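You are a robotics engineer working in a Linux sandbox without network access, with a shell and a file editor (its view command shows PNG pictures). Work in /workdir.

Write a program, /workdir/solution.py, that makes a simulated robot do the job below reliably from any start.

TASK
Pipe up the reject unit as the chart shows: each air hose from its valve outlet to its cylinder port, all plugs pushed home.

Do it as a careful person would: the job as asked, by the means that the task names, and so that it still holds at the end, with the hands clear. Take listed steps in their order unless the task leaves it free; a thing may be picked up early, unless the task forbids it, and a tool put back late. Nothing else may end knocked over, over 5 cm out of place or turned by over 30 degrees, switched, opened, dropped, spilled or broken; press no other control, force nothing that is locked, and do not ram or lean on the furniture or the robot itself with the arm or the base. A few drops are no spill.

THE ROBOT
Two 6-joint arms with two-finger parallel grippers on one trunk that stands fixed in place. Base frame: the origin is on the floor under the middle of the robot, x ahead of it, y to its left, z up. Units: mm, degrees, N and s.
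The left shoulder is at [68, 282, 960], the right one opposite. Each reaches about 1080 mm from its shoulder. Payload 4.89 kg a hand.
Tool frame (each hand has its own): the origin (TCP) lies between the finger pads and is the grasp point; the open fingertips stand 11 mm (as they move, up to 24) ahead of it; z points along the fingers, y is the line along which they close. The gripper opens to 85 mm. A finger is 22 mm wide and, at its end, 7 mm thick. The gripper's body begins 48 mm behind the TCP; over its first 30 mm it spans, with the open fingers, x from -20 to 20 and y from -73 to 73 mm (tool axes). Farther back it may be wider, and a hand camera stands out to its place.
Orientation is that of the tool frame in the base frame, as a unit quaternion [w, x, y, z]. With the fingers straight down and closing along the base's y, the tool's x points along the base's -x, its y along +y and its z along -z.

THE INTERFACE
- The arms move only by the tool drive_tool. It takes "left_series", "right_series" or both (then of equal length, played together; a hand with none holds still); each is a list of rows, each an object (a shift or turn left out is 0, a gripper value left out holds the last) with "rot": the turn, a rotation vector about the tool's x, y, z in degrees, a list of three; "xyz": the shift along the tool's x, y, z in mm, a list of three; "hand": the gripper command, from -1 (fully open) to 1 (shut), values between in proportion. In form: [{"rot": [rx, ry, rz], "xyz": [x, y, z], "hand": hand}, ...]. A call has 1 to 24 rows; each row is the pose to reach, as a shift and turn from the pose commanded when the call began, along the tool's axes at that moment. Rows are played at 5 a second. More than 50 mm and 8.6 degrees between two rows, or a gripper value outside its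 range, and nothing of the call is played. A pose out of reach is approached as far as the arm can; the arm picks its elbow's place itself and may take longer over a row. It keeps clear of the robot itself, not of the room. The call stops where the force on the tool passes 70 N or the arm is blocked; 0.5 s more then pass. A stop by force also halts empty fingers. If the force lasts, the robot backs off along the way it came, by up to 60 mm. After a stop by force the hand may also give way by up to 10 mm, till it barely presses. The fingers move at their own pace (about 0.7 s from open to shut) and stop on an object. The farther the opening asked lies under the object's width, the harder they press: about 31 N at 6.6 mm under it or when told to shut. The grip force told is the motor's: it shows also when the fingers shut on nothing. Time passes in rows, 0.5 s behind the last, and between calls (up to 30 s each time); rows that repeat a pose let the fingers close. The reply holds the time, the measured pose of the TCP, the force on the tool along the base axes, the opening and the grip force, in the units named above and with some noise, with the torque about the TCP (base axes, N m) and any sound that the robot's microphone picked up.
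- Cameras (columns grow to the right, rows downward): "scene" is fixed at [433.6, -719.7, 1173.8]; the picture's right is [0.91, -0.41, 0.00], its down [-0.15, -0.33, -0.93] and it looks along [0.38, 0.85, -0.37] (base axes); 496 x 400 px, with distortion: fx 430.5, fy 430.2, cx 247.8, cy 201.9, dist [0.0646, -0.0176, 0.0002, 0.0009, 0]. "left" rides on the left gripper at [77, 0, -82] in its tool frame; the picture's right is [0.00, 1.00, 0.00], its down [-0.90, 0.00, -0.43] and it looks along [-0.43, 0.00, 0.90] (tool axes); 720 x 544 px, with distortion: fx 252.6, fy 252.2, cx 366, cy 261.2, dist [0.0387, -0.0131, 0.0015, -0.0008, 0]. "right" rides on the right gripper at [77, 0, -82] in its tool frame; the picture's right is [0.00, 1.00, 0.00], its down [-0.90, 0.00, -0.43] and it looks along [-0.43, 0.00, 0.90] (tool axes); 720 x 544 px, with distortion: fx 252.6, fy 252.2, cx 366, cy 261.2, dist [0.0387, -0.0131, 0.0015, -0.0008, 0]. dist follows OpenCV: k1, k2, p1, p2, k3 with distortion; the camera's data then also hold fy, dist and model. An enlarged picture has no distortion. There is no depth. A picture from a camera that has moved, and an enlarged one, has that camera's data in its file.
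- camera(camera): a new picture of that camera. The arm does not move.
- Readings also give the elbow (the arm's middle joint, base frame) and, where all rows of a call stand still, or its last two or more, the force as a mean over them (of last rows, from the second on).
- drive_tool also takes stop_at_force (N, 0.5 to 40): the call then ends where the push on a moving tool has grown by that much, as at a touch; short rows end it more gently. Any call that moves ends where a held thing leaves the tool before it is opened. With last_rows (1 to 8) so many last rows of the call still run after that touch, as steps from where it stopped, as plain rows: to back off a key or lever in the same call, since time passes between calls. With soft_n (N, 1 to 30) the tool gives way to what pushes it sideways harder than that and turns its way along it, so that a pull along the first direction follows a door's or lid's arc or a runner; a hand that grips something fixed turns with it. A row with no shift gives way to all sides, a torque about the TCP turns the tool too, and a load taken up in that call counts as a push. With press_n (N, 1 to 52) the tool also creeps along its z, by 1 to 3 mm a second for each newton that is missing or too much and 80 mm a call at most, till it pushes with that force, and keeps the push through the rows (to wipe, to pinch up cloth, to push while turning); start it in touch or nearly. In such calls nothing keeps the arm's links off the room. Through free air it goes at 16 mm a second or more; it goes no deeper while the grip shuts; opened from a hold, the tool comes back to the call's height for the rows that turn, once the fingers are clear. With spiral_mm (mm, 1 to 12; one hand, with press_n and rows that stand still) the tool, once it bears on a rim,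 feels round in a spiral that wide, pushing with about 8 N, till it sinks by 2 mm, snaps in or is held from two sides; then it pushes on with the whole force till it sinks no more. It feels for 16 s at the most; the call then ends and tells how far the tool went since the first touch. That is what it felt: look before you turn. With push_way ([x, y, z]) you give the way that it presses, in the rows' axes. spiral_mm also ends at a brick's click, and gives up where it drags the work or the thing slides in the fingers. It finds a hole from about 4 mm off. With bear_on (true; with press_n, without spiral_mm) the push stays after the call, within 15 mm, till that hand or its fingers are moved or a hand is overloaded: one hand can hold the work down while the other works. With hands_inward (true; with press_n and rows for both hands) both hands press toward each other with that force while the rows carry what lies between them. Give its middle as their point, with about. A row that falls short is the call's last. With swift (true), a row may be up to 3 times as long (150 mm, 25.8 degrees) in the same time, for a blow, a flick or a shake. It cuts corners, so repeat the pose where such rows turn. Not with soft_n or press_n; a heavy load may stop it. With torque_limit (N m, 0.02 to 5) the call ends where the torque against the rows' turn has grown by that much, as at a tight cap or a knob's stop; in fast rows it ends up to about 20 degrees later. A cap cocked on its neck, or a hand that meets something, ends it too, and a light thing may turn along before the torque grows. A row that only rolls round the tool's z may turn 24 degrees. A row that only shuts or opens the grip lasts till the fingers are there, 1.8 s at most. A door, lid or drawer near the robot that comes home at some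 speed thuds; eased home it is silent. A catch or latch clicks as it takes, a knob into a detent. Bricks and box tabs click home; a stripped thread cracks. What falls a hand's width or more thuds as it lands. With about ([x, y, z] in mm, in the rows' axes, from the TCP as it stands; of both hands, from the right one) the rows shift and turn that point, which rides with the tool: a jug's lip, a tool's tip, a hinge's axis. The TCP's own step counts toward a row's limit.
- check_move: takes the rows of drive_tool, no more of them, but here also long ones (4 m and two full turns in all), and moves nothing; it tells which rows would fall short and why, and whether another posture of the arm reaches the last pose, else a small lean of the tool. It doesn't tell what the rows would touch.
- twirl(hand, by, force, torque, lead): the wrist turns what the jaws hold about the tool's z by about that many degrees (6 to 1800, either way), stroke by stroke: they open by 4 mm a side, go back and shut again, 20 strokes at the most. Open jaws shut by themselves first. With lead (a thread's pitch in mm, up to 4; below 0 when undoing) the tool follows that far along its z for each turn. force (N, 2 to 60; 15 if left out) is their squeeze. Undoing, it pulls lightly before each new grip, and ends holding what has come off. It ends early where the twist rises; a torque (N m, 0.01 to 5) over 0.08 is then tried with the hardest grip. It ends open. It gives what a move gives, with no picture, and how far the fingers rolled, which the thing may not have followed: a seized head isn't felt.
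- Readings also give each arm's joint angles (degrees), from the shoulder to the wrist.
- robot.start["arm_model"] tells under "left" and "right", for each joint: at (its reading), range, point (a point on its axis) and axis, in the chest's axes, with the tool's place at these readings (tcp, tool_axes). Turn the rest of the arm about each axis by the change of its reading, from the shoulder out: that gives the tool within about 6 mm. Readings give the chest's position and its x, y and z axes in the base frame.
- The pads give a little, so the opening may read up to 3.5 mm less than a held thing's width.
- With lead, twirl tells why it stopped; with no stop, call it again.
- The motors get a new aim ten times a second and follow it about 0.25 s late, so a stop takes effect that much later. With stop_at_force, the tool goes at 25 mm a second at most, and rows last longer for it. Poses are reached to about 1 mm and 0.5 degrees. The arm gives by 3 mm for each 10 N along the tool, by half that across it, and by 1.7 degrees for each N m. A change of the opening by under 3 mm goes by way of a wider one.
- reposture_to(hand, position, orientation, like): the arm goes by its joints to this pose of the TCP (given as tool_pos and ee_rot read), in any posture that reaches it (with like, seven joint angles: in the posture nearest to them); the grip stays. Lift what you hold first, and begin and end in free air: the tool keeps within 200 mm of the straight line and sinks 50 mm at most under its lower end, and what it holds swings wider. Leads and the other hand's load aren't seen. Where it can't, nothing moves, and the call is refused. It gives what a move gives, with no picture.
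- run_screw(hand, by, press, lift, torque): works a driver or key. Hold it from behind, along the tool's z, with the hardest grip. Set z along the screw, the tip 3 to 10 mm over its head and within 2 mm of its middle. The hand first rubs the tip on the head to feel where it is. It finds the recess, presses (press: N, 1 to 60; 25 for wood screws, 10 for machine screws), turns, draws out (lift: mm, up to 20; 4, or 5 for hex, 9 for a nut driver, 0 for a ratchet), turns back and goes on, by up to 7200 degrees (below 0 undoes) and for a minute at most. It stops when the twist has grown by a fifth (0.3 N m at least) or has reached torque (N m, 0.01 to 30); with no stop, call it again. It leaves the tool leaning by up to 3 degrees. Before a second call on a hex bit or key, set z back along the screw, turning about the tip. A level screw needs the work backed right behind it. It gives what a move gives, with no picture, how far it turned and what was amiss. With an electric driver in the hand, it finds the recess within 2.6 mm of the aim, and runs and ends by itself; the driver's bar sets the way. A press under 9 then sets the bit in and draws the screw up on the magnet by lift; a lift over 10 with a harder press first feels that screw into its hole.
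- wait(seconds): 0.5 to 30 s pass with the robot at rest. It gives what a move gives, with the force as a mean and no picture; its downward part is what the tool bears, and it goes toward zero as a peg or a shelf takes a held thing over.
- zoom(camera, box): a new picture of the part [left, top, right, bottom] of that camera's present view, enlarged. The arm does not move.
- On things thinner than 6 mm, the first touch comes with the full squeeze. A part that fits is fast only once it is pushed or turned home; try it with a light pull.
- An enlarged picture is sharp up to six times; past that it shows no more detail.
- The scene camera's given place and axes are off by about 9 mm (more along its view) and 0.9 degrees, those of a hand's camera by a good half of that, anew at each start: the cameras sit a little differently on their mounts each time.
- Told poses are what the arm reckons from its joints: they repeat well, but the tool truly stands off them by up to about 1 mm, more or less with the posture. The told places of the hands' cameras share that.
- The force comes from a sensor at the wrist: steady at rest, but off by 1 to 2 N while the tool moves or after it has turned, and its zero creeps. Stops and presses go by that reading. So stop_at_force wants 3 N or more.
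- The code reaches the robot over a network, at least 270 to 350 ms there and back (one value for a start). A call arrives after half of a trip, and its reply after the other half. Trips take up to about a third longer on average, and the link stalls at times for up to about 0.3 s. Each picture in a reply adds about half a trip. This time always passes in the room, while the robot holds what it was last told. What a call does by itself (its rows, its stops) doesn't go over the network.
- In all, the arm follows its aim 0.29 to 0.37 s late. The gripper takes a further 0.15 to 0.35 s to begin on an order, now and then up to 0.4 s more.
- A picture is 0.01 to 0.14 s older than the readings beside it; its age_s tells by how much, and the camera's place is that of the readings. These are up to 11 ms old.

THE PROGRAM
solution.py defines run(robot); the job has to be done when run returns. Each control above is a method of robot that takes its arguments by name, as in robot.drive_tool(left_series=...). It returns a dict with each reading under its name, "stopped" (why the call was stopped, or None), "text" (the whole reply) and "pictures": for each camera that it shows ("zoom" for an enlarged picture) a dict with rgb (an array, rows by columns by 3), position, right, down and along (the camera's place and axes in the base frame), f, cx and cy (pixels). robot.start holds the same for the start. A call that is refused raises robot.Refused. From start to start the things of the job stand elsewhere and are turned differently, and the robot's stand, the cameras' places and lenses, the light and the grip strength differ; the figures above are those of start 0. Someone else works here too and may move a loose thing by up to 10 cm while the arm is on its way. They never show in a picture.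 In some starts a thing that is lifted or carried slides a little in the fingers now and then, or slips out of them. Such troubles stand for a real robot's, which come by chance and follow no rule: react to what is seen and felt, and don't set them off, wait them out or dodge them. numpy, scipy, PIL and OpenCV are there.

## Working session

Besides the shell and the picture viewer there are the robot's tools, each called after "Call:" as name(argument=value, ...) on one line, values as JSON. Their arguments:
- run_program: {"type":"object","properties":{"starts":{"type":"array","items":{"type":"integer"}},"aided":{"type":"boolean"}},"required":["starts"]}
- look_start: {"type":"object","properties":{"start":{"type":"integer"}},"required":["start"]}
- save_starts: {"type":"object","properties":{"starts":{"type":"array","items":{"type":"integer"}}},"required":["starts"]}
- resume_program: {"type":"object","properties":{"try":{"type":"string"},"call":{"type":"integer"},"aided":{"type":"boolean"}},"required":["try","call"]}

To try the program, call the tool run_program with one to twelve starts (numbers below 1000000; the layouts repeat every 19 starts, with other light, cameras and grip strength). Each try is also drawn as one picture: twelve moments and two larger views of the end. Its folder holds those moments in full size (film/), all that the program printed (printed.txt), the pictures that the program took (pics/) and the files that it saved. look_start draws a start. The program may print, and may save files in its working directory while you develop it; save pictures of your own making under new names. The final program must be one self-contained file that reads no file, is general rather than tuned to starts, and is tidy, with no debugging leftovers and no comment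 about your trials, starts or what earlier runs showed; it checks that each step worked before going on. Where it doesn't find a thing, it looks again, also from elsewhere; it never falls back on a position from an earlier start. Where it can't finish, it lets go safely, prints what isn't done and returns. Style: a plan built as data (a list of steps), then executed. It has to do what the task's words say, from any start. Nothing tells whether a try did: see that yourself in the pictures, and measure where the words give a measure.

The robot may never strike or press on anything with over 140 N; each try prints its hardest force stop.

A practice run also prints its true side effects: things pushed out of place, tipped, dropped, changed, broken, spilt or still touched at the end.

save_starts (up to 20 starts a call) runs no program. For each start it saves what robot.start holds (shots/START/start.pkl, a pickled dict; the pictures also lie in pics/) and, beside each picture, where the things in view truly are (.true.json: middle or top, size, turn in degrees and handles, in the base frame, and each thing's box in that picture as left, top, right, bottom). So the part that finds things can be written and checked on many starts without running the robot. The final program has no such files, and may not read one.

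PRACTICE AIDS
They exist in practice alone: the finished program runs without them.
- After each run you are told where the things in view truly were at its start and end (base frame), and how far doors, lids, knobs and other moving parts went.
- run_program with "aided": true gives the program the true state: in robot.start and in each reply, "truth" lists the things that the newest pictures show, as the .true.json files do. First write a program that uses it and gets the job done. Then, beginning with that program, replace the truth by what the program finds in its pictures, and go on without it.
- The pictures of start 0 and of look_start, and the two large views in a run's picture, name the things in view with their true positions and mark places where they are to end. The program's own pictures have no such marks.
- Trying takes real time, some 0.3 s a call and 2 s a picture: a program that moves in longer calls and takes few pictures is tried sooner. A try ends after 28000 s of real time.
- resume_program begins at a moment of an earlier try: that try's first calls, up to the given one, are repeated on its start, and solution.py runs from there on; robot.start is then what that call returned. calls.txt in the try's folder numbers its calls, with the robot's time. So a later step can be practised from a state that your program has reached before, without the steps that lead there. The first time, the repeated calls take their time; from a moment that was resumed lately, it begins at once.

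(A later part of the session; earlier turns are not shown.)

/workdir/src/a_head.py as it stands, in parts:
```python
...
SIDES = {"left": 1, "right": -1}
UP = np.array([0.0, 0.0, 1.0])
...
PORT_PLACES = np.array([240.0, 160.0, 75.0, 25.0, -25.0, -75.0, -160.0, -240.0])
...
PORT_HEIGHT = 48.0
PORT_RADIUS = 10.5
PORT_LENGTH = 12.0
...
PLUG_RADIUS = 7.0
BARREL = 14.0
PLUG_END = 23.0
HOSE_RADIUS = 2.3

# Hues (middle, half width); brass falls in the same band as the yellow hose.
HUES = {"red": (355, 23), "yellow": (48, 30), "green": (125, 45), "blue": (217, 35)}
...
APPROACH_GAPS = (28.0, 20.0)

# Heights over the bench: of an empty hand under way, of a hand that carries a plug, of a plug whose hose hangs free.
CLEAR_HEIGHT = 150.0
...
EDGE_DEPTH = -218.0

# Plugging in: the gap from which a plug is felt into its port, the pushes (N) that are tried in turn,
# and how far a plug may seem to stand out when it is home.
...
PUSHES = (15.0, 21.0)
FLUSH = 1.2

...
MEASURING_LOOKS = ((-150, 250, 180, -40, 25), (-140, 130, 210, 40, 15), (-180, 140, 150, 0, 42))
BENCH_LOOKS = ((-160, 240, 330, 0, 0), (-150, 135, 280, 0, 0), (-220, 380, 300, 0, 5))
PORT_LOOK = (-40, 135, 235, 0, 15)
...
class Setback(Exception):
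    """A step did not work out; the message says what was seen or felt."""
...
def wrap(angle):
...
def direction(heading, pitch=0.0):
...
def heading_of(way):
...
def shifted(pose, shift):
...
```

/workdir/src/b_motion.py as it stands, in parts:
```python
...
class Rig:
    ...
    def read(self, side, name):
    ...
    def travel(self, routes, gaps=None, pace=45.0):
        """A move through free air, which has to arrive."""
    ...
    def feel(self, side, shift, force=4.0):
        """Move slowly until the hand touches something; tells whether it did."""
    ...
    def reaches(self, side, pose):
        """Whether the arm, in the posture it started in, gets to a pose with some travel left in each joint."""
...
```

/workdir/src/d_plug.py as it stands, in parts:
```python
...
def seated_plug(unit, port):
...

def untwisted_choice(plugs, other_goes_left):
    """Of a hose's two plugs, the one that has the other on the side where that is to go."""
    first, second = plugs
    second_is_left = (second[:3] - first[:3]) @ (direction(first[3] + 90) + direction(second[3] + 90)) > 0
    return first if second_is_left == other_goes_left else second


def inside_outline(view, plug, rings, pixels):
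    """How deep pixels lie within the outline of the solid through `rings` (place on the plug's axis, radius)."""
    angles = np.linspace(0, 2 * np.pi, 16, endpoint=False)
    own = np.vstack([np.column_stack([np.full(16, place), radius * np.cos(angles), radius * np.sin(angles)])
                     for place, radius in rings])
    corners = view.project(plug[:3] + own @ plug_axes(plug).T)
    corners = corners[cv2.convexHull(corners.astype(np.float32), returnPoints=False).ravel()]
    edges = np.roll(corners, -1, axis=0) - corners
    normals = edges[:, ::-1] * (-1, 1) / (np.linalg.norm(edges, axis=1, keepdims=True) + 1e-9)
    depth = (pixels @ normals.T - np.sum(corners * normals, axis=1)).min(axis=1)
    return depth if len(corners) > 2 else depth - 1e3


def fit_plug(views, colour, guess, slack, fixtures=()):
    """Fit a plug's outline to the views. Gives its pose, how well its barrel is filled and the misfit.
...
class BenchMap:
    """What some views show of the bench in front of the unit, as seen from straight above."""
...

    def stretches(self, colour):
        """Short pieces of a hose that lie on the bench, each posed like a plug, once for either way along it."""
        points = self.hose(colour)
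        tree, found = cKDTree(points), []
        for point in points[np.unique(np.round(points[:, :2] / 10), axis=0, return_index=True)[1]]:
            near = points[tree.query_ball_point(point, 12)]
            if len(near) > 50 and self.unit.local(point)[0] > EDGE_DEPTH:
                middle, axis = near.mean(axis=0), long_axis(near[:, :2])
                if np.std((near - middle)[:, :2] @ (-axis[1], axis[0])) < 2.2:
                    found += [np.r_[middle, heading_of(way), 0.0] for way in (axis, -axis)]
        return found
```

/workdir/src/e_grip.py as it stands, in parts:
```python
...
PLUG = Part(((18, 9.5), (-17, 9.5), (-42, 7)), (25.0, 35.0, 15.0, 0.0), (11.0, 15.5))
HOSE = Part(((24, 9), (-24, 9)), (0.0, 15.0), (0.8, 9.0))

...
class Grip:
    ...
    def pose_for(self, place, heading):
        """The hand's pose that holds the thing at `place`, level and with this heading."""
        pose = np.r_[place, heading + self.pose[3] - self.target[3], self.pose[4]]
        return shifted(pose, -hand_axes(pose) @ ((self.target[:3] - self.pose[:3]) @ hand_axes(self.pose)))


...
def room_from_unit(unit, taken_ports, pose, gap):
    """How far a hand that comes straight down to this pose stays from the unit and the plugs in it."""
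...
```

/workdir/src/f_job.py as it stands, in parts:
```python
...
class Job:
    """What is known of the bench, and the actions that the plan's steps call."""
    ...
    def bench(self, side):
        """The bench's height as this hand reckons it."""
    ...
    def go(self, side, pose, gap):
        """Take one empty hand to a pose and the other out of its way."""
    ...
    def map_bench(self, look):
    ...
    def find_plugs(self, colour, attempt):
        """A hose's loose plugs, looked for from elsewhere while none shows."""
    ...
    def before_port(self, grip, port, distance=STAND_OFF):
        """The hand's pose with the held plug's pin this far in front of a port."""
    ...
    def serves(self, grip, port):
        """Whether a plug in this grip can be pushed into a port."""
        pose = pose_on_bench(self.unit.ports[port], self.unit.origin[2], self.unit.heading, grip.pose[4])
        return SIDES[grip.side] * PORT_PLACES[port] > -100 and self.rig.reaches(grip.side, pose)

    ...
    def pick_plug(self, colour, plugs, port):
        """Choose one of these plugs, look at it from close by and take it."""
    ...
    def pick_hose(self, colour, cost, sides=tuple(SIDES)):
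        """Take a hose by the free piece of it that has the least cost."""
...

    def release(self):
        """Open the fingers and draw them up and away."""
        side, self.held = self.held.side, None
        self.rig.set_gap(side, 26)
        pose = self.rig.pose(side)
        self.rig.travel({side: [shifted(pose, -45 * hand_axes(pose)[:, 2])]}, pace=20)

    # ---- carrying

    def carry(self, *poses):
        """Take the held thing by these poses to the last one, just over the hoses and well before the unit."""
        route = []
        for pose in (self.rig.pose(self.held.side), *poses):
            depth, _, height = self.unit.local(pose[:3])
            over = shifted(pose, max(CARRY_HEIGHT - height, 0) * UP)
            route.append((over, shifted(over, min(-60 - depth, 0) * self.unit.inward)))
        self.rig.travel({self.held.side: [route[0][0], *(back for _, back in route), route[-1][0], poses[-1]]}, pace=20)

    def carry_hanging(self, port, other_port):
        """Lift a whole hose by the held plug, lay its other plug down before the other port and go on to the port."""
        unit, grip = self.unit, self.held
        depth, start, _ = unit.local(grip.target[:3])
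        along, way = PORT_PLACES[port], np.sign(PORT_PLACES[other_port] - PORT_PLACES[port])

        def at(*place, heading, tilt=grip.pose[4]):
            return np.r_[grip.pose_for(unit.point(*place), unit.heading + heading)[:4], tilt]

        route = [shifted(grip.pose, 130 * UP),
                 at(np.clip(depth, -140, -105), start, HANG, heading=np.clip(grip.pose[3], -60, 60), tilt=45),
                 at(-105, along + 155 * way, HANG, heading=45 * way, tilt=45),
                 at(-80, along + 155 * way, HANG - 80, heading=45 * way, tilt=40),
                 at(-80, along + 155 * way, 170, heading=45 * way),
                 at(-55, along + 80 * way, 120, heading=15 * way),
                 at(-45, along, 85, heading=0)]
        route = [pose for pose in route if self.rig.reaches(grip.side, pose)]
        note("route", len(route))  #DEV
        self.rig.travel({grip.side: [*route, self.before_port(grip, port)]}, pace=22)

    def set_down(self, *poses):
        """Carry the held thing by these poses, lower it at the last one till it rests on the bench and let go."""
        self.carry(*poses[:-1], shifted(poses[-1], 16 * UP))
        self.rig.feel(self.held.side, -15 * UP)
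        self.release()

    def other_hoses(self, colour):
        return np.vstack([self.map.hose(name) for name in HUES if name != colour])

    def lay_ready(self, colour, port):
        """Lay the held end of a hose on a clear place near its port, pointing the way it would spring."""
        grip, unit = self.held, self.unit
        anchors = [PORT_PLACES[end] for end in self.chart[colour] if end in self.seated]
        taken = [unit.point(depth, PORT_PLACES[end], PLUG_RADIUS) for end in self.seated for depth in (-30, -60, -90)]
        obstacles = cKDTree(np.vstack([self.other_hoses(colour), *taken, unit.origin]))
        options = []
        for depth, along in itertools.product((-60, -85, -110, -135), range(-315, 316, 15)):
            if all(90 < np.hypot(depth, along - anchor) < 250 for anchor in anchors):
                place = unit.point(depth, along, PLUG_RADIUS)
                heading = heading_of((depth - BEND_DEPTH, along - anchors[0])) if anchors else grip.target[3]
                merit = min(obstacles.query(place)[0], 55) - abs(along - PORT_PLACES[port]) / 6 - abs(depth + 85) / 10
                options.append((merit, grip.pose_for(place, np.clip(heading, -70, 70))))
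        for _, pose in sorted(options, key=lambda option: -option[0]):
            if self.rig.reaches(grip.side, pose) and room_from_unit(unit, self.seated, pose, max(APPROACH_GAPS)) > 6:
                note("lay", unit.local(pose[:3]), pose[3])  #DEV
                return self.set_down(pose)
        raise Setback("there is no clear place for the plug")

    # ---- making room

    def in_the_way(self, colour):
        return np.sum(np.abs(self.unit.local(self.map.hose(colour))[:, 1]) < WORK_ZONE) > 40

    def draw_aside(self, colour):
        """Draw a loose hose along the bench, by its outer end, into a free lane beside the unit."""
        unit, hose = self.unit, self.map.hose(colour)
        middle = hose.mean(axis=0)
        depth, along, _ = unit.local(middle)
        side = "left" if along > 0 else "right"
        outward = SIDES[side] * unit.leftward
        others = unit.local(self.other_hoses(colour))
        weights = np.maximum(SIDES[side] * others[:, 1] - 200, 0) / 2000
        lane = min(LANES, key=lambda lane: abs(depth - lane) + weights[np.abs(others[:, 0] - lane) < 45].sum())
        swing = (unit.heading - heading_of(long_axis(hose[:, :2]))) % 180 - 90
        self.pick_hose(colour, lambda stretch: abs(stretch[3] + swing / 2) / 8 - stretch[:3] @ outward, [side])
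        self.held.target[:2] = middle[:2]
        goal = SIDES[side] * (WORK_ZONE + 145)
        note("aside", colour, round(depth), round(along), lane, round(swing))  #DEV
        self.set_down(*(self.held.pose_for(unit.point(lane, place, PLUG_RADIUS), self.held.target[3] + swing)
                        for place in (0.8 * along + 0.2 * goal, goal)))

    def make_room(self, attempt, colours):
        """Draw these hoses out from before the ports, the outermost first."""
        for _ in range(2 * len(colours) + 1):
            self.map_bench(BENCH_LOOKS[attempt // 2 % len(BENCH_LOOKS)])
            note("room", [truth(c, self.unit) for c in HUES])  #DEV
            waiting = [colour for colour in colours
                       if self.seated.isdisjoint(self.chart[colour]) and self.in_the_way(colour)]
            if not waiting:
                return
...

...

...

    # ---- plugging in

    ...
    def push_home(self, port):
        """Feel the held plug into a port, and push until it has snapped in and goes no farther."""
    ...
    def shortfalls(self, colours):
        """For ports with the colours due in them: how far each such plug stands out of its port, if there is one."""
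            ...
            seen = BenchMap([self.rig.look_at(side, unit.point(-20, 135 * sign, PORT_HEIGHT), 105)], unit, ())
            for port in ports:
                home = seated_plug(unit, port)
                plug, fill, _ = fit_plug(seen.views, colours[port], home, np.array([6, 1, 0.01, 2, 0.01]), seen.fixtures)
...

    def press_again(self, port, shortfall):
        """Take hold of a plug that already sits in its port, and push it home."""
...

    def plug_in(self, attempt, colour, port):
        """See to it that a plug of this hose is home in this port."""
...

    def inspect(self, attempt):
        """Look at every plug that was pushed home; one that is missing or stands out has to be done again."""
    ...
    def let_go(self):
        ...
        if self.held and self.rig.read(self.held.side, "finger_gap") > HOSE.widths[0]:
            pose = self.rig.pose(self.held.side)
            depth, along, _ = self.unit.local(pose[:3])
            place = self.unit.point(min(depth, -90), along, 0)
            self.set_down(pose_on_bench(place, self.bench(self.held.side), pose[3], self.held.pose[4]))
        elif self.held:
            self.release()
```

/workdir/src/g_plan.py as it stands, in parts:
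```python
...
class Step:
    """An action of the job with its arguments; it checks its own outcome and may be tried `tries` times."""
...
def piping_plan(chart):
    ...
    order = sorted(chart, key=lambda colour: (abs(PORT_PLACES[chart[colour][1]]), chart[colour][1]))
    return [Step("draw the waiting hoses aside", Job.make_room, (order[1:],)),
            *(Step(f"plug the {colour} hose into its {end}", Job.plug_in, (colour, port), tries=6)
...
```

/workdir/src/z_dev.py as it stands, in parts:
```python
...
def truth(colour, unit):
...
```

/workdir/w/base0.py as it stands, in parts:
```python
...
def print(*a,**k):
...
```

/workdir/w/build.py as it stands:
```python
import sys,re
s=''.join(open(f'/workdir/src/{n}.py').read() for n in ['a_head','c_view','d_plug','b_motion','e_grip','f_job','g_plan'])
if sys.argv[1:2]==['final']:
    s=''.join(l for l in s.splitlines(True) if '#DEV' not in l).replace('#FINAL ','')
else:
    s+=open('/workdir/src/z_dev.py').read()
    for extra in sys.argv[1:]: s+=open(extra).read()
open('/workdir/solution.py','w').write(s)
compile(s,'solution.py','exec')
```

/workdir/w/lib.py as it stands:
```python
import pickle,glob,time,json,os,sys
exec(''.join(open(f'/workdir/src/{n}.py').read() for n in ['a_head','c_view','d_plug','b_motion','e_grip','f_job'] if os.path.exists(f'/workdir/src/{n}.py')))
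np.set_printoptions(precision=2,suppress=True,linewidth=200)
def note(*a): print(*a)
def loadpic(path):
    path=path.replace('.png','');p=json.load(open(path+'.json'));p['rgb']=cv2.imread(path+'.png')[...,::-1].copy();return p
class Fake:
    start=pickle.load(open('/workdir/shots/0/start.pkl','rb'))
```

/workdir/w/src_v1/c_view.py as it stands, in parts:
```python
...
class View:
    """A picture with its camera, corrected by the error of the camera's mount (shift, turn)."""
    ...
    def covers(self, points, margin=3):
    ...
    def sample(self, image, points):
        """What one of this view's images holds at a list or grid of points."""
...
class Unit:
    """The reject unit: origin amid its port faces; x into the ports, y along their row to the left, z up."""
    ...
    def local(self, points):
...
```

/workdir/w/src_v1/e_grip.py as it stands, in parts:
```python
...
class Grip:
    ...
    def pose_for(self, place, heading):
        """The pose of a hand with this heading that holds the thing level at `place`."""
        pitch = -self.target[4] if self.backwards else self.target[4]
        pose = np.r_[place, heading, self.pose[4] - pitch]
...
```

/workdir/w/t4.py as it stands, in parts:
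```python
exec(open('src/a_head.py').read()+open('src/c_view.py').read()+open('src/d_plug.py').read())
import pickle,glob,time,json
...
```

View /workdir/w/m.png

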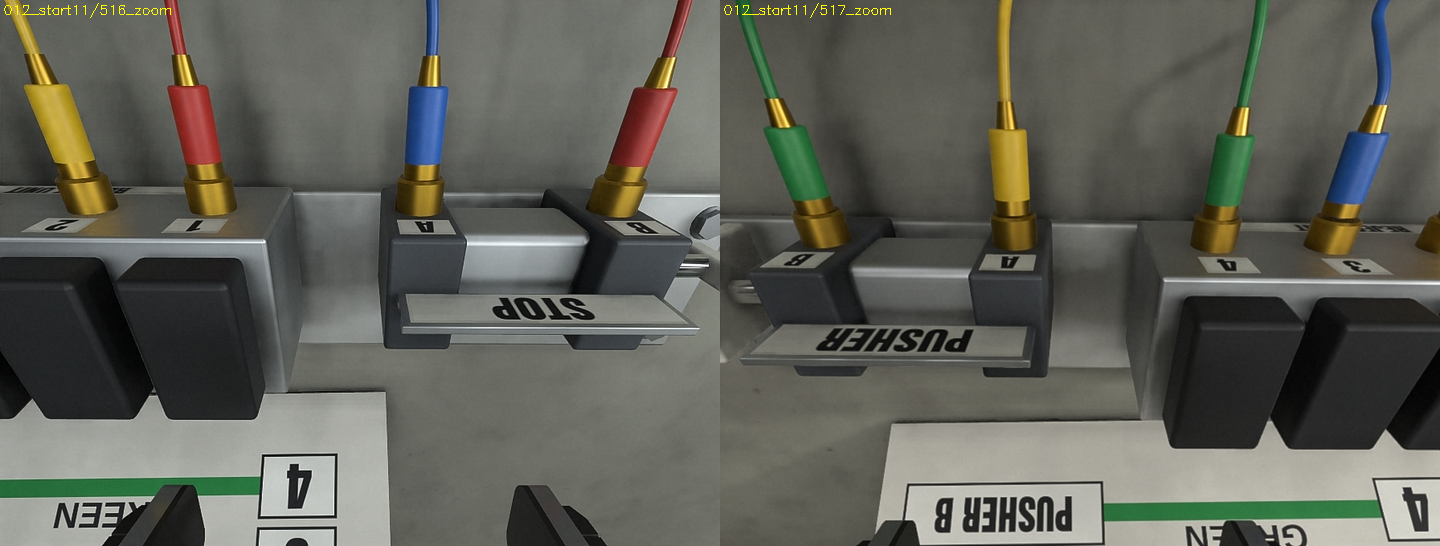

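```bash
cd /workdir; cp -r src w/src_v2; python3 - <<'E'
p='src/a_head.py';s=open(p).read()
a=s.index("# Heights over the bench");b=s.index("# Plugging in")
s=s[:a]+'''# Heights over the bench: of an empty hand under way, and of a plug that is carried.
CLEAR_HEIGHT = 150.0
CARRY_HEIGHT = 80.0

# The bench before the unit: how far to each side it is cleared for the work, the depths of the two lanes in which
# hoses wait beside that, how far out their plugs lie, and the depth of a connected hose's bend.
WORK_ZONE = 270.0
LANES = (-45.0, -150.0)
LANE_END = 535.0
BEND_DEPTH = -205.0

'''+s[b:]
s=s.replace("HOSE_RADIUS = 2.3\n","HOSE_RADIUS = 2.3\nHALF_HOSE = 200.0\n")
s=s.replace("((-160, 240, 330, 0, 0), (-150, 135, 280, 0, 0), (-220, 380, 300, 0, 5))","((-175, 265, 335, 0, 0), (-150, 135, 280, 0, 0), (-220, 400, 300, 0, 5))")
s=s.replace("FLUSH = 1.2","FLUSH = 0.8")
open(p,'w').write(s)

p='src/d_plug.py';s=open(p).read()
s=s.replace(" and self.unit.local(point)[0] > EDGE_DEPTH","")
a=s.index("def untwisted_choice");b=s.index("def inside_outline")
s=s[:a]+s[b:]
s=s.replace('''    def stretches(self''','''    def shortfall(self, colour, port):
        """How far a plug of this colour stands out of a port, measured from the port's foot; None if there is none."""
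        home = seated_plug(self.unit, port)
        plug, fill, _ = fit_plug(self.views, colour, home, np.array([6, 1, 0.01, 2, 0.01]), self.fixtures)
        depth, along, _ = self.unit.local(plug[:3])
        if fill < 0.7 or self.share(plug, colour) < 0.5 or abs(along - PORT_PLACES[port]) > 4:
            return None
        ridge = np.array([self.unit.point(PORT_LENGTH + step, PORT_PLACES[port], PORT_HEIGHT + PORT_RADIUS - 1)
                          for step in np.linspace(-4, 4, 81)])
        foot = 8 * np.mean([view.sample(view.vivid, ridge) for view in self.views]) - 4
        return foot - BARREL - depth

    def lies_flat(self, colour, place):
        """Whether all views agree that this colour is at a place, as they do only for what lies on the bench."""
        near = np.linalg.norm(self.grid[::2, ::2] - place, axis=2) < 8
        return all(masks[colour][::2, ::2][near].any()
                   for view, masks in zip(self.views, self.masks) if view.covers(place))

    def stretches(self''')
s=s.replace("Short pieces of a hose that lie on the bench, each","Short pieces of a hose, each")
open(p,'w').write(s)

p='src/e_grip.py';s=open(p).read()
s=s.replace('''        """The hand's pose that holds the thing at `place`, level and with this heading."""
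        pose = np.r_[place, heading + self.pose[3] - self.target[3], self.pose[4]]''','''        """The pose of a hand with this heading that holds the thing level at `place`."""
        pose = np.r_[place, heading, self.pose[4]]''')
s=s.replace("(0.0, 15.0), (0.8, 9.0)","(0.0, 15.0, 25.0), (1.2, 9.0)")
open(p,'w').write(s)

p='src/f_job.py';s=open(p).read()
s=s.replace("return SIDES[grip.side] * PORT_PLACES[port] > -100 and self.rig.reaches(grip.side, pose)","return SIDES[grip.side] * PORT_PLACES[port] > -200 and self.rig.reaches(grip.side, pose)")
a=s.index("    # ---- carrying");b=s.index("    # ---- plugging in")
s=s[:a]+'''    # ---- carrying

    def carry_to_port(self, port):
        """Take the held plug in an arch over the hoses and down before a port; the rest of its hose trails."""
        unit, grip = self.unit, self.held
        (depth, start, _), end = unit.local(grip.target[:3]), PORT_PLACES[port]
        top = CARRY_HEIGHT + 0.25 * abs(end - start)
        arch = ((np.clip(depth, -130, -60), 0.3, top), (-70, 0.6, top), (-50, 1.0, CARRY_HEIGHT))
        route = [grip.pose_for(unit.point(back, start + share * (end - start), height), grip.pose[3] * (1 - share))
                 for back, share, height in arch]
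        self.rig.travel({grip.side: [shifted(grip.pose, 60 * UP), *route, self.before_port(grip, port)]}, pace=20)

    def way_down(self, place, heading, length, hand_heading):
        """The hand's poses that lay a plug, hanging `length` from the fingers, at a place with this heading."""
        way = length * direction(heading)
        points = [place + 0.15 * way + (length + CARRY_HEIGHT) * UP,
                  *(place - back * way + (up * length + 16) * UP for back, up in ((0.05, 0.95), (0.65, 0.6), (1, 0)))]
        return [np.r_[self.held.pose_for(point, hand_heading)[:4], 0.0 if length > 150 else self.held.pose[4]]
                for point in points]

    def lay_down(self, lift_over, way_down):
        """Lift the held thing till it hangs over a place, take it down the given way and let go."""
        rig, side = self.rig, self.held.side
        here, (depth, along, _) = rig.pose(side), self.unit.local(lift_over)
        rise = np.r_[self.unit.point(np.clip(depth, -150, -90), along, 0)[:2], way_down[0][2]] - here[:3]
        way_up = [shifted(here, 25 * UP), shifted(here, rise * (0.3, 0.3, 0.6)), shifted(here, rise)]
        route = [pose for pose in (*way_up, *way_down) if rig.reaches(side, pose)]
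        note("route", len(route))  #DEV
        rig.travel({side: route}, pace=22)
        if rig.read(side, "finger_gap") > HOSE.widths[1]:
            rig.feel(side, -16 * UP)
        self.release()

    def other_hoses(self, colour):
        return np.vstack([self.map.hose(name) for name in HUES if name != colour])

    def lay_ready(self, colour, port, plugs, length=0.0):
        """Lay the plug that is held, or hangs `length` from the fingers, on a clear place near its port."""
        grip, unit = self.held, self.unit
        anchors = [PORT_PLACES[end] for end in self.chart[colour] if end in self.seated]
        taken = [unit.point(depth, PORT_PLACES[end], PLUG_RADIUS) for end in self.seated for depth in (-30, -60, -90)]
        obstacles = cKDTree(np.vstack([self.other_hoses(colour), *taken, *(plug[:3] for plug in plugs), unit.origin]))
        goal = PORT_PLACES[port] if anchors else unit.local(grip.target[:3])[1] / 2
        options = []
        for depth, along in itertools.product((-60, -85, -110, -135), range(-330, 331, 15)):
            if all(110 < np.hypot(depth, along - anchor) < 270 for anchor in anchors):
                place = unit.point(depth, along, PLUG_RADIUS)
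                heading = heading_of((depth - BEND_DEPTH, along - anchors[0])) if anchors else unit.heading
                merit = min(obstacles.query(place)[0], 60) - abs(along - goal) / 6 - abs(depth + 85) / 10
                options.append((merit, place, heading))
        for _, place, heading in sorted(options, key=lambda option: -option[0]):
            way_down = self.way_down(place, heading, length, heading)
            if (all(self.rig.reaches(grip.side, pose) for pose in way_down)
                    and room_from_unit(unit, self.seated, way_down[-1], max(APPROACH_GAPS)) > 6):
                note("lay", unit.local(place), heading, length)  #DEV
                return self.lay_down(grip.target[:3], way_down)
        raise Setback("there is no clear place for the plug")

    # ---- making room

    def stow(self, colour, plugs):
        """Lift a loose hose by its middle and lay it in a free lane beside the unit, its plugs pointing outward."""
        unit, hose = self.unit, self.map.hose(colour)
        if not len(hose):
            raise Setback(f"the {colour} hose is not in sight")
        depth, along, _ = unit.local(hose.mean(axis=0))
        side, sign = ("left", 1) if along > 0 else ("right", -1)
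        ends = np.array([plug[:3] for plug in plugs] or [unit.point(depth, 0, PLUG_RADIUS)])
        others = unit.local(self.other_hoses(colour))
        others = others[sign * others[:, 1] > LANE_END - HALF_HOSE - 25]
        lane = min(LANES, key=lambda lane: abs(depth - lane) + np.sum(np.abs(others[:, 0] - lane) < 50))
        self.pick_hose(colour, lambda stretch: abs(stretch[3]) / 8 - np.linalg.norm(ends - stretch[:3], axis=1).min(),
                       [side])
        hand_heading = sign * 90 + np.copysign(90, wrap(self.held.pose[3] - heading_of(ends.mean(axis=0)
                                                                                       - self.held.target[:3])))
        note("stow", colour, round(depth), round(along), lane, hand_heading)  #DEV
        place = unit.point(lane, sign * LANE_END, PLUG_RADIUS)
        self.lay_down(ends.mean(axis=0), self.way_down(place, sign * 90, HALF_HOSE, hand_heading))

    def make_room(self, attempt):
        """Stow the loose hoses that lie before the ports, the outermost first."""
        for _ in range(2 * len(self.chart)):
            self.map_bench(BENCH_LOOKS[attempt // 3])
            note("room", [truth(c, self.unit) for c in HUES])  #DEV
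            spans = {colour: np.abs(self.unit.local(self.map.hose(colour))[:, 1])
                     for colour, ports in self.chart.items() if self.seated.isdisjoint(ports)}
            waiting = sorted((colour for colour, span in spans.items() if np.sum(span < WORK_ZONE) > 40),
                             key=lambda colour: -spans[colour].mean())
            if not waiting:
                return
            colour = waiting[attempt // 2 % len(waiting)]
            self.stow(colour, self.map.plugs(colour)[:2])
        raise Setback("a hose still lies before the ports")

    def free_plug(self, colour, port, plugs):
        """Bring the first of these plugs, or one that is hidden, into the open by the hose behind it."""
        unit = self.unit
        plug = plugs[0] if plugs else np.r_[unit.point(-20, PORT_PLACES[port], PLUG_RADIUS), unit.heading, 0.0]

        def cost(stretch):
            to_plug, along = plug[:3] - stretch[:3], unit.local(stretch[:3])[1]
            risky = (any(abs(along - PORT_PLACES[end]) < 22 for end in self.seated)
                     or not self.map.lies_flat(colour, stretch[:3]))
            return (np.linalg.norm(to_plug - 55 * direction(plug[3])) + 2 * abs(wrap(heading_of(to_plug) - stretch[3]))
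                    + 150 * risky)

        self.pick_hose(colour, cost)
        self.lay_ready(colour, port, plugs, min(np.linalg.norm(plug[:3] - self.held.target[:3]), 140))

'''+s[b:]
a=s.index("            for port in ports:\n                home");b=s.index("    def press_again")
s=s[:a]+'''            found.update({port: seen.shortfall(colours[port], port) for port in ports})
        note("shortfalls", {p: v and round(v, 1) for p, v in sorted(found.items())})  #DEV
        return {port: shortfall for port, shortfall in found.items() if shortfall is not None}

'''+s[b:]
a=s.index("    def plug_in(");b=s.index("    def inspect")
s=s[:a]+'''    def leading_first(self, plugs):
        """A stowed hose's two plugs, first the one behind which the other will trail; None if it lies otherwise."""
        for first, second in itertools.permutations(plugs, 2):
            along = self.unit.local(second[:3])[1]
            outward = np.sign(along) * (direction(first[3] + 90) + direction(second[3] + 90))
            if abs(along) > WORK_ZONE - 30 and 10 < np.sign(along) * second[3] and (second - first)[:3] @ outward > 0:
                return [first, second]
        return None

    def plug_in(self, attempt, colour, port):
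        """See to it that a plug of this hose is home in this port."""
        if port in self.doubtful:
            self.doubtful.remove(port)
            for shortfall in self.shortfalls({port: colour}).values():
                self.press_again(port, shortfall)
        for shifts in range(4):
            if port in self.seated:
                return
            plugs = self.find_plugs(colour, attempt)
            in_order = self.leading_first(plugs)
            if self.seated.isdisjoint(self.chart[colour]) and not in_order and not shifts:
                self.stow(colour, plugs)
                continue
            try:
                self.pick_plug(colour, in_order[:1] if in_order and shifts < 2 else plugs, port)
            except Blocked as blocked:  #DEV
                note("blocked", blocked)  #DEV
            #FINAL except Blocked:
                self.free_plug(colour, port, in_order or plugs)
                continue
            if self.serves(self.held, port):
                self.carry_to_port(port)
                return self.push_home(port)
            self.lay_ready(colour, port, plugs)
        raise Setback("no plug of it could be gripped")

'''+s[b:]
a=s.index("            pose = self.rig.pose(self.held.side)\n            depth, along, _");b=s.index("        elif self.held:")
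s=s[:a]+'''            pose = self.rig.pose(self.held.side)
            place = self.unit.point(-95, self.unit.local(pose[:3])[1], PLUG_RADIUS)
            self.lay_down(place, self.way_down(place, pose[3], 0.0, pose[3]))
'''+s[b:]
open(p,'w').write(s)
p='src/g_plan.py';s=open(p).read()
s=s.replace('Step("draw the waiting hoses aside", Job.make_room, (order[1:],))','Step("lay the hoses out beside the unit", Job.make_room, tries=6)')
open(p,'w').write(s)
E
python3 w/build.py; cat > w/t8.py <<'E'
exec(open('w/lib.py').read())
u=Unit([812.9,-50,788.9],.23);m={'left':np.array([2.1,2.5,4.4,-.6,-.1,-.2]),'right':np.array([.1,-4.2,-2,.3,.8,-.2])}
C={0:'red',1:'blue',2:'red',3:'yellow',4:'blue',5:'green',6:'yellow',7:'green'}
for f,k in (('454','left'),('455','right'),('516','left'),('517','right')):
    B=BenchMap([View(loadpic(f'runs/012_start11/pics/{f}_zoom'),k,m[k])],u,())
    print([(p,(lambda v: v and round(float(v),2))(B.shortfall(C[p],p))) for p in C if PORT_PLACES[p]*SIDES[k]>0])
E
python3 w/t8.py
```

```text
[(0, 0.15), (1, 0.27), (2, 0.55), (3, None)]
[(4, 1.53), (5, 0.18), (6, 0.77), (7, -0.14)]
[(0, 0.05), (1, 0.46), (2, 0.4), (3, 0.63)]
[(4, 1.41), (5, 0.27), (6, 0.82), (7, -0.14)]
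```

```bash
cd /workdir; sed -i 's/^FLUSH = 0.8/FLUSH = 0.9/' src/a_head.py; python3 w/build.py
```

```text
(no output)
```

Call:
run_program(starts=[11,4], aided=true)

```text
start 11: the program ran to its end; ended at 793 s after 339 calls; force stops 0; side effects: none; picture: runs/014_start11/film.png
truly, at the start (base frame, mm): red air hose middle [775.0, 109.0, 743.0]; red hose plug middle [731.0, 1.0, 747.0], turned 168.0 degrees; red hose plug middle [773.0, -8.0, 747.0], turned 168.0 degrees; yellow air hose middle [715.0, 190.0, 743.0]; yellow hose plug middle [688.0, 77.0, 747.0], turned 177.0 degrees; yellow hose plug middle [732.0, 74.0, 747.0], turned 177.0 degrees; blue air hose middle [705.0, -260.0, 744.0]; blue hose plug middle [748.0, -149.0, 747.0], turned -30.0 degrees; blue hose plug middle [783.0, -177.0, 747.0], turned -34.0 degrees; green air hose middle [726.0, -282.0, 745.0]; green hose plug middle [645.0, -199.0, 747.0], turned 33.0 degrees; green hose plug middle [682.0, -173.0, 747.0], turned 35.0 degrees
truly, at the end (base frame, mm): red air hose middle [696.0, 107.0, 766.0]; red hose plug middle [800.0, 25.0, 788.0], turned -90.0 degrees; red hose plug middle [800.0, 190.0, 788.0], turned -89.0 degrees; yellow air hose middle [720.0, -120.0, 771.0]; yellow hose plug middle [800.0, -210.0, 788.0], turned -90.0 degrees; yellow hose plug middle [800.0, -25.0, 788.0], turned -90.0 degrees; blue air hose middle [713.0, 16.0, 765.0]; blue hose plug middle [800.0, 110.0, 788.0], turned 91.0 degrees; blue hose plug middle [800.0, -75.0, 788.0], turned 90.0 degrees; green air hose middle [696.0, -205.0, 764.0]; green hose plug middle [800.0, -125.0, 788.0], turned -90.0 degrees; green hose plug middle [800.0, -289.0, 789.0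], turned -92.0 degrees
plug the green hose into its cylinder port: the plug did not snap into its port

start 4: the program ran to its end; ended at 670 s after 297 calls; force stops 0; side effects: none; picture: runs/014_start4/film.png
truly, at the start (base frame, mm): red air hose middle [796.0, 215.0, 743.0]; red hose plug middle [786.0, 100.0, 747.0], turned -178.0 degrees; red hose plug middle [829.0, 103.0, 747.0], turned -173.0 degrees; yellow air hose middle [712.0, 305.0, 743.0]; yellow hose plug middle [687.0, 188.0, 747.0], turned 177.0 degrees; yellow hose plug middle [729.0, 194.0, 747.0], turned 175.0 degrees; blue air hose middle [739.0, -199.0, 743.0]; blue hose plug middle [781.0, -90.0, 747.0], turned -32.0 degrees; blue hose plug middle [818.0, -114.0, 747.0], turned -32.0 degrees; green air hose middle [690.0, -258.0, 744.0]; green hose plug middle [678.0, -142.0, 747.0], turned -6.0 degrees; green hose plug middle [722.0, -147.0, 747.0], turned -6.0 degrees
truly, at the end (base frame, mm): red air hose middle [749.0, 156.0, 774.0]; red hose plug middle [850.0, 75.0, 788.0], turned 90.0 degrees; red hose plug middle [850.0, 240.0, 788.0], turned -89.0 degrees; yellow air hose middle [764.0, -68.0, 768.0]; yellow hose plug middle [850.0, 25.0, 788.0], turned -90.0 degrees; yellow hose plug middle [850.0, -160.0, 788.0], turned -90.0 degrees; blue air hose middle [762.0, 65.0, 767.0]; blue hose plug middle [850.0, -25.0, 788.0], turned -90.0 degrees; blue hose plug middle [850.0, 160.0, 788.0], turned -90.0 degrees; green air hose middle [745.0, -157.0, 765.0]; green hose plug middle [850.0, -75.0, 788.0], turned -90.0 degrees; green hose plug middle [850.0, -240.0, 788.0], turned -90.0 degrees
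```

```bash
cd /workdir; for r in runs/014_*; do echo $r; grep -v 'likeness\|chart\|] touch\|route 7\|F1[0-9] None None\|F2[0-4] None None\|] room\|] press\|] unit\|] pick\|in hand' $r/log.txt | cut -c1-150; done; python3 w/maps.py 014_start11@:15 014_start4@:15
```

```text
runs/014_start11
[23 t32 p028] hose yellow left [-95.9 322.2] [-3.5  0. ] 28.0 31
[28 t42 p028] stow yellow -99 198 -150.0 180.0
[28 t42 p028] route 5
[38 t70 p048] hose green right [ -48.5 -301.6] [10.8  0. ] 28.0 32
[43 t81 p048] stow green -122 -181 -150.0 -180.0
[54 t115 p070] hose blue right [-167.3 -269.7] [-13.7   0. ] 28.0 29
[59 t125 p070] stow blue -101 -164 -45.0 -180.0
[59 t125 p070] route 6
[70 t157 p091] hose red left [-25.9 239.9] [ 7.4 15. ] 28.0 29
[75 t169 p091] stow red -44 131 -45.0 180.0
[75 t169 p091] route 5
[86 t194 p110] survey blue [([ -91., -489.,  -98.]), ([ -24., -507.,  -88.])] T(-91 -488 6 h98 t90) (-25 -512 6 h91 t90)
[98 t227 p124] felt [-7.6  0.4 -1.3]
[105 t239 p133] survey blue [([ -91., -318.,  -70.])] T(-91 -319 6 h110 t90) (-13 -25 47 h-180 t90)
[117 t272 p146] felt [-5.8  0.4 -0.1]
[124 t284 p155] survey yellow [([-210.,  553.,   21.]), ([-211.,  502.,  -29.])] T(-208 552 9 h2 t102) (-208 501 8 h-34 t97)
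[136 t315 p168] felt [-9.   0.   0.2]
[139 t329 p168] spiral [ 2.1  0.  -2.2] stopped in row 16 (left hand): it sank and bears again, or is held from two sides; the commanded pose is now t
[146 t342 p180] survey yellow [] T(-258 53 -180 h-111 t2) (-13 25 47 h1 t91)
[149 t347 p184] survey yellow [] T(-258 53 -180 h-111 t2) (-13 25 47 h1 t91)
[152 t353 p187] survey yellow [] T(-258 53 -180 h-111 t2) (-13 25 47 h1 t91)
[152 t353 p187] blocked no plug of it is seen lying free
[154 t360 p189] hose yellow left [-226.4   61.8] [-5.1  0. ] 28.0 27
[159 t371 p189] lay [-135. -105.    7.] -61.69924423399363 140
[160 t376 p189] !! F2 pop None
[166 t388 p203] survey yellow [([-179., -165.,  -77.]), ([-136., -181.,  -71.])] T(-179 -167 6 h-77 t90) (-134 -183 6 h-69 t90)
[177 t416 p214] felt [-6.   0.3 -0.1]
[184 t428 p222] survey red [([-31., 497., -73.])] T(-23 498 6 h69 t90) (-38 509 6 h66 t90)
[186 t432 p224] hose red left [-95.7 315.6] [-5.8  0. ] 28.0 28
[191 t442 p224] stow red -60 432 -45.0 0.0
[198 t458 p238] survey red [([-90., 513.,  97.]), ([-16., 499.,  92.])] T(-15 501 6 h92 t90) (-90 515 6 h97 t90)
[210 t490 p250] felt [-6.3  0.1 -0.9]
[217 t502 p258] survey red [([-138.,  363.,   87.])] T(-12 75 47 h0 t90) (-137 365 6 h87 t90)
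[228 t531 p269] felt [-5.4 -0.4  0.1]
[235 t542 p278] survey green [([-167., -528.,  -88.]), ([ -97., -513.,  -82.])] T(-98 -513 6 h-83 t90) (-168 -528 6 h-88 t90)
[247 t574 p290] felt [-5.4  0.6 -1.3]
[254 t586 p298] survey green [([-169., -369.,  -93.])] T(-13 -75 47 h0 t91) (-170 -369 6 h-93 t90)
[265 t614 p309] felt [-6.3  0.6 -0.4]
[269 t626 p309] !! F1 pop None
[269 t626 p309] SETBACK plug the green hose into its cylinder port the plug did not snap into its port
[275 t639 p321] shortfalls {7: None}
[278 t642 p324] survey green [([-105., -240.,  147.])] T(-13 -75 47 h0 t90) (-96 -245 7 h-46 t85)
[278 t642 p324] blocked no plug of it is seen lying free
[280 t649 p326] hose green right [-136.  -203.7] [-46.5   0. ] 28.0 27
[285 t660 p326] lay [ -60. -300.    7.] -57.20046872738079 47.69465362149811
[291 t672 p338] survey green [([ -52., -306.,  -56.])] T(-13 -75 47 h0 t90) (-54 -306 8 h-57 t83)
[302 t699 p348] felt [-6.   0.4  0.1]
[305 t717 p348] spiral [ 1.4  2.1 -1.6] stopped in row 16 (right hand): it sank and bears again, or is held from two sides; the commanded pose is now 
[312 t729 p360] shortfalls {0: (0.1), 1: (0.2), 2: (0.4), 3: None, 4: (0.4), 5: (0.1), 6: (0.4), 7: (-0.2)}
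[317 t738 p365] shortfalls {3: None}
[320 t741 p369] survey yellow [([-115., -257.,  -93.])] T(-13 -160 47 h0 t90) (-116 -257 6 h-93 t90)
[331 t774 p379] felt [-5.2  0.7 -1. ]
[338 t787 p388] shortfalls {0: (0.2), 1: (0.3), 2: (0.5), 3: (0.7), 4: (0.4), 5: (0.1), 6: (0.5), 7: (-0.1)}
[339 t793 p388] END {0, 1, 2, 3, 4, 5, 6, 7} set()
[339 t793 p388] real 1116 cpu 73
runs/014_start4
[23 t32 p028] hose yellow left [-159.1  386.3] [8.3 0. ] 28.0 32
[28 t43 p028] stow yellow -153 267 -150.0 180.0
[28 t43 p028] route 6
[39 t73 p049] hose green right [-176.1 -340. ] [-3.9  0. ] 28.0 31
[44 t84 p049] stow green -167 -218 -150.0 -180.0
[44 t84 p049] route 6
[55 t114 p070] hose red left [-67.8 298.9] [-13.6   0. ] 28.0 30
[60 t125 p070] stow red -63 170 -45.0 180.0
[60 t125 p070] route 5
[71 t155 p091] hose blue right [-155.9 -277.6] [-5.2  0. ] 28.0 29
[76 t166 p091] stow blue -102 -166 -45.0 -180.0
[76 t166 p091] route 6
[88 t192 p111] survey blue [([ -82., -483.,  -95.]), ([ -11., -495.,  -94.])] T(-10 -495 7 h-94 t90) (-81 -483 7 h-95 t90)
[100 t224 p124] felt [-5.4  0.2 -0. ]
[107 t237 p134] survey blue [([ -64., -275.,  -50.])] T(-13 -25 48 h0 t89) (-64 -275 7 h-49 t90)
[119 t268 p147] felt [-5.9  0.4 -0.3]
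[126 t281 p156] survey yellow [([-109.,  565.,   84.]), ([-186.,  562.,   91.])] T(-111 568 7 h84 t90) (-188 564 7 h91 t90)
[126 t281 p156] blocked no plug of it is seen lying free
[128 t287 p158] hose yellow left [-116.3  475. ] [83.6  0. ] 28.0 26
[133 t297 p158] lay [-85. 240.   7.] -0.22250095974192988 90.70392304222177
[140 t312 p172] survey yellow [([-124.,  397.,   45.]), ([-82., 239.,  -3.])] T(-82 240 7 h1 t91) (-124 398 7 h45 t90)
[140 t312 p172] blocked no plug of it is seen lying free
[142 t318 p174] hose yellow left [-167.1  233.9] [-10.4   0. ] 28.0 25
[147 t328 p174] lay [-135.  165.    7.] -0.22250095974192988 85.4902427847537
[153 t340 p186] survey yellow [([-139.,  156.,   -2.]), ([-142.,  320.,   33.])] T(-138 157 7 h-2 t90) (-142 321 7 h33 t90)
[164 t366 p197] felt [-5.3  0.5 -0.5]
[171 t378 p206] survey yellow [([-136.,  314.,   85.])] T(-13 25 48 h0 t90) (-137 316 7 h85 t90)
[183 t411 p218] felt [-5.   0.2 -0.2]
[190 t423 p227] survey red [([-113.,  213., -149.]), ([-49., 450., 125.])] T(-51 452 7 h125 t90) (-115 213 7 h-150 t89)
[192 t428 p229] hose red left [ 22.  365.8] [-46.5  15. ] 28.0 31
[197 t439 p229] stow red -36 329 -45.0 180.0
[197 t439 p229] route 5
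[201 t454 p229] !! F7 thud None
[206 t464 p245] survey red [([-69., 540.,  12.]), ([-32., 541., -33.])] T(-33 541 7 h145 t90) (-71 541 7 h-170 t90)
[218 t494 p257] felt [-7.1  0.7 -1.9]
[225 t506 p265] survey red [([-87., 272.,  57.])] T(-13 75 48 h-179 t91) (-87 273 7 h57 t90)
[236 t533 p276] felt [-6.   0.4 -0.4]
[243 t544 p285] survey green [([-139., -522., -109.]), ([-203., -491., -100.])] T(-139 -523 7 h-109 t90) (-203 -491 7 h-99 t90)
[255 t578 p297] felt [-5.5  0.4 -0.3]
[262 t590 p305] survey green [([-173., -368.,  -90.])] T(-12 -75 48 h0 t89) (-172 -369 7 h-89 t90)
[273 t620 p316] felt [-6.3  0.5 -0.8]
[280 t633 p324] shortfalls {0: (0.4), 1: (0.3), 2: (0.9), 3: (0.6), 4: (0.3), 5: (0.2), 6: (-0.0), 7: (-0.5)}
[285 t641 p330] shortfalls {2: (0.7)}
[296 t664 p341] shortfalls {0: (0.3), 1: (0.2), 2: (0.6), 3: (0.7), 4: (0.5), 5: (0.3), 6: (0.2), 7: (-0.5)}
[297 t670 p341] END {0, 1, 2, 3, 4, 5, 6, 7} set()
[297 t670 p341] real 960 cpu 51
```

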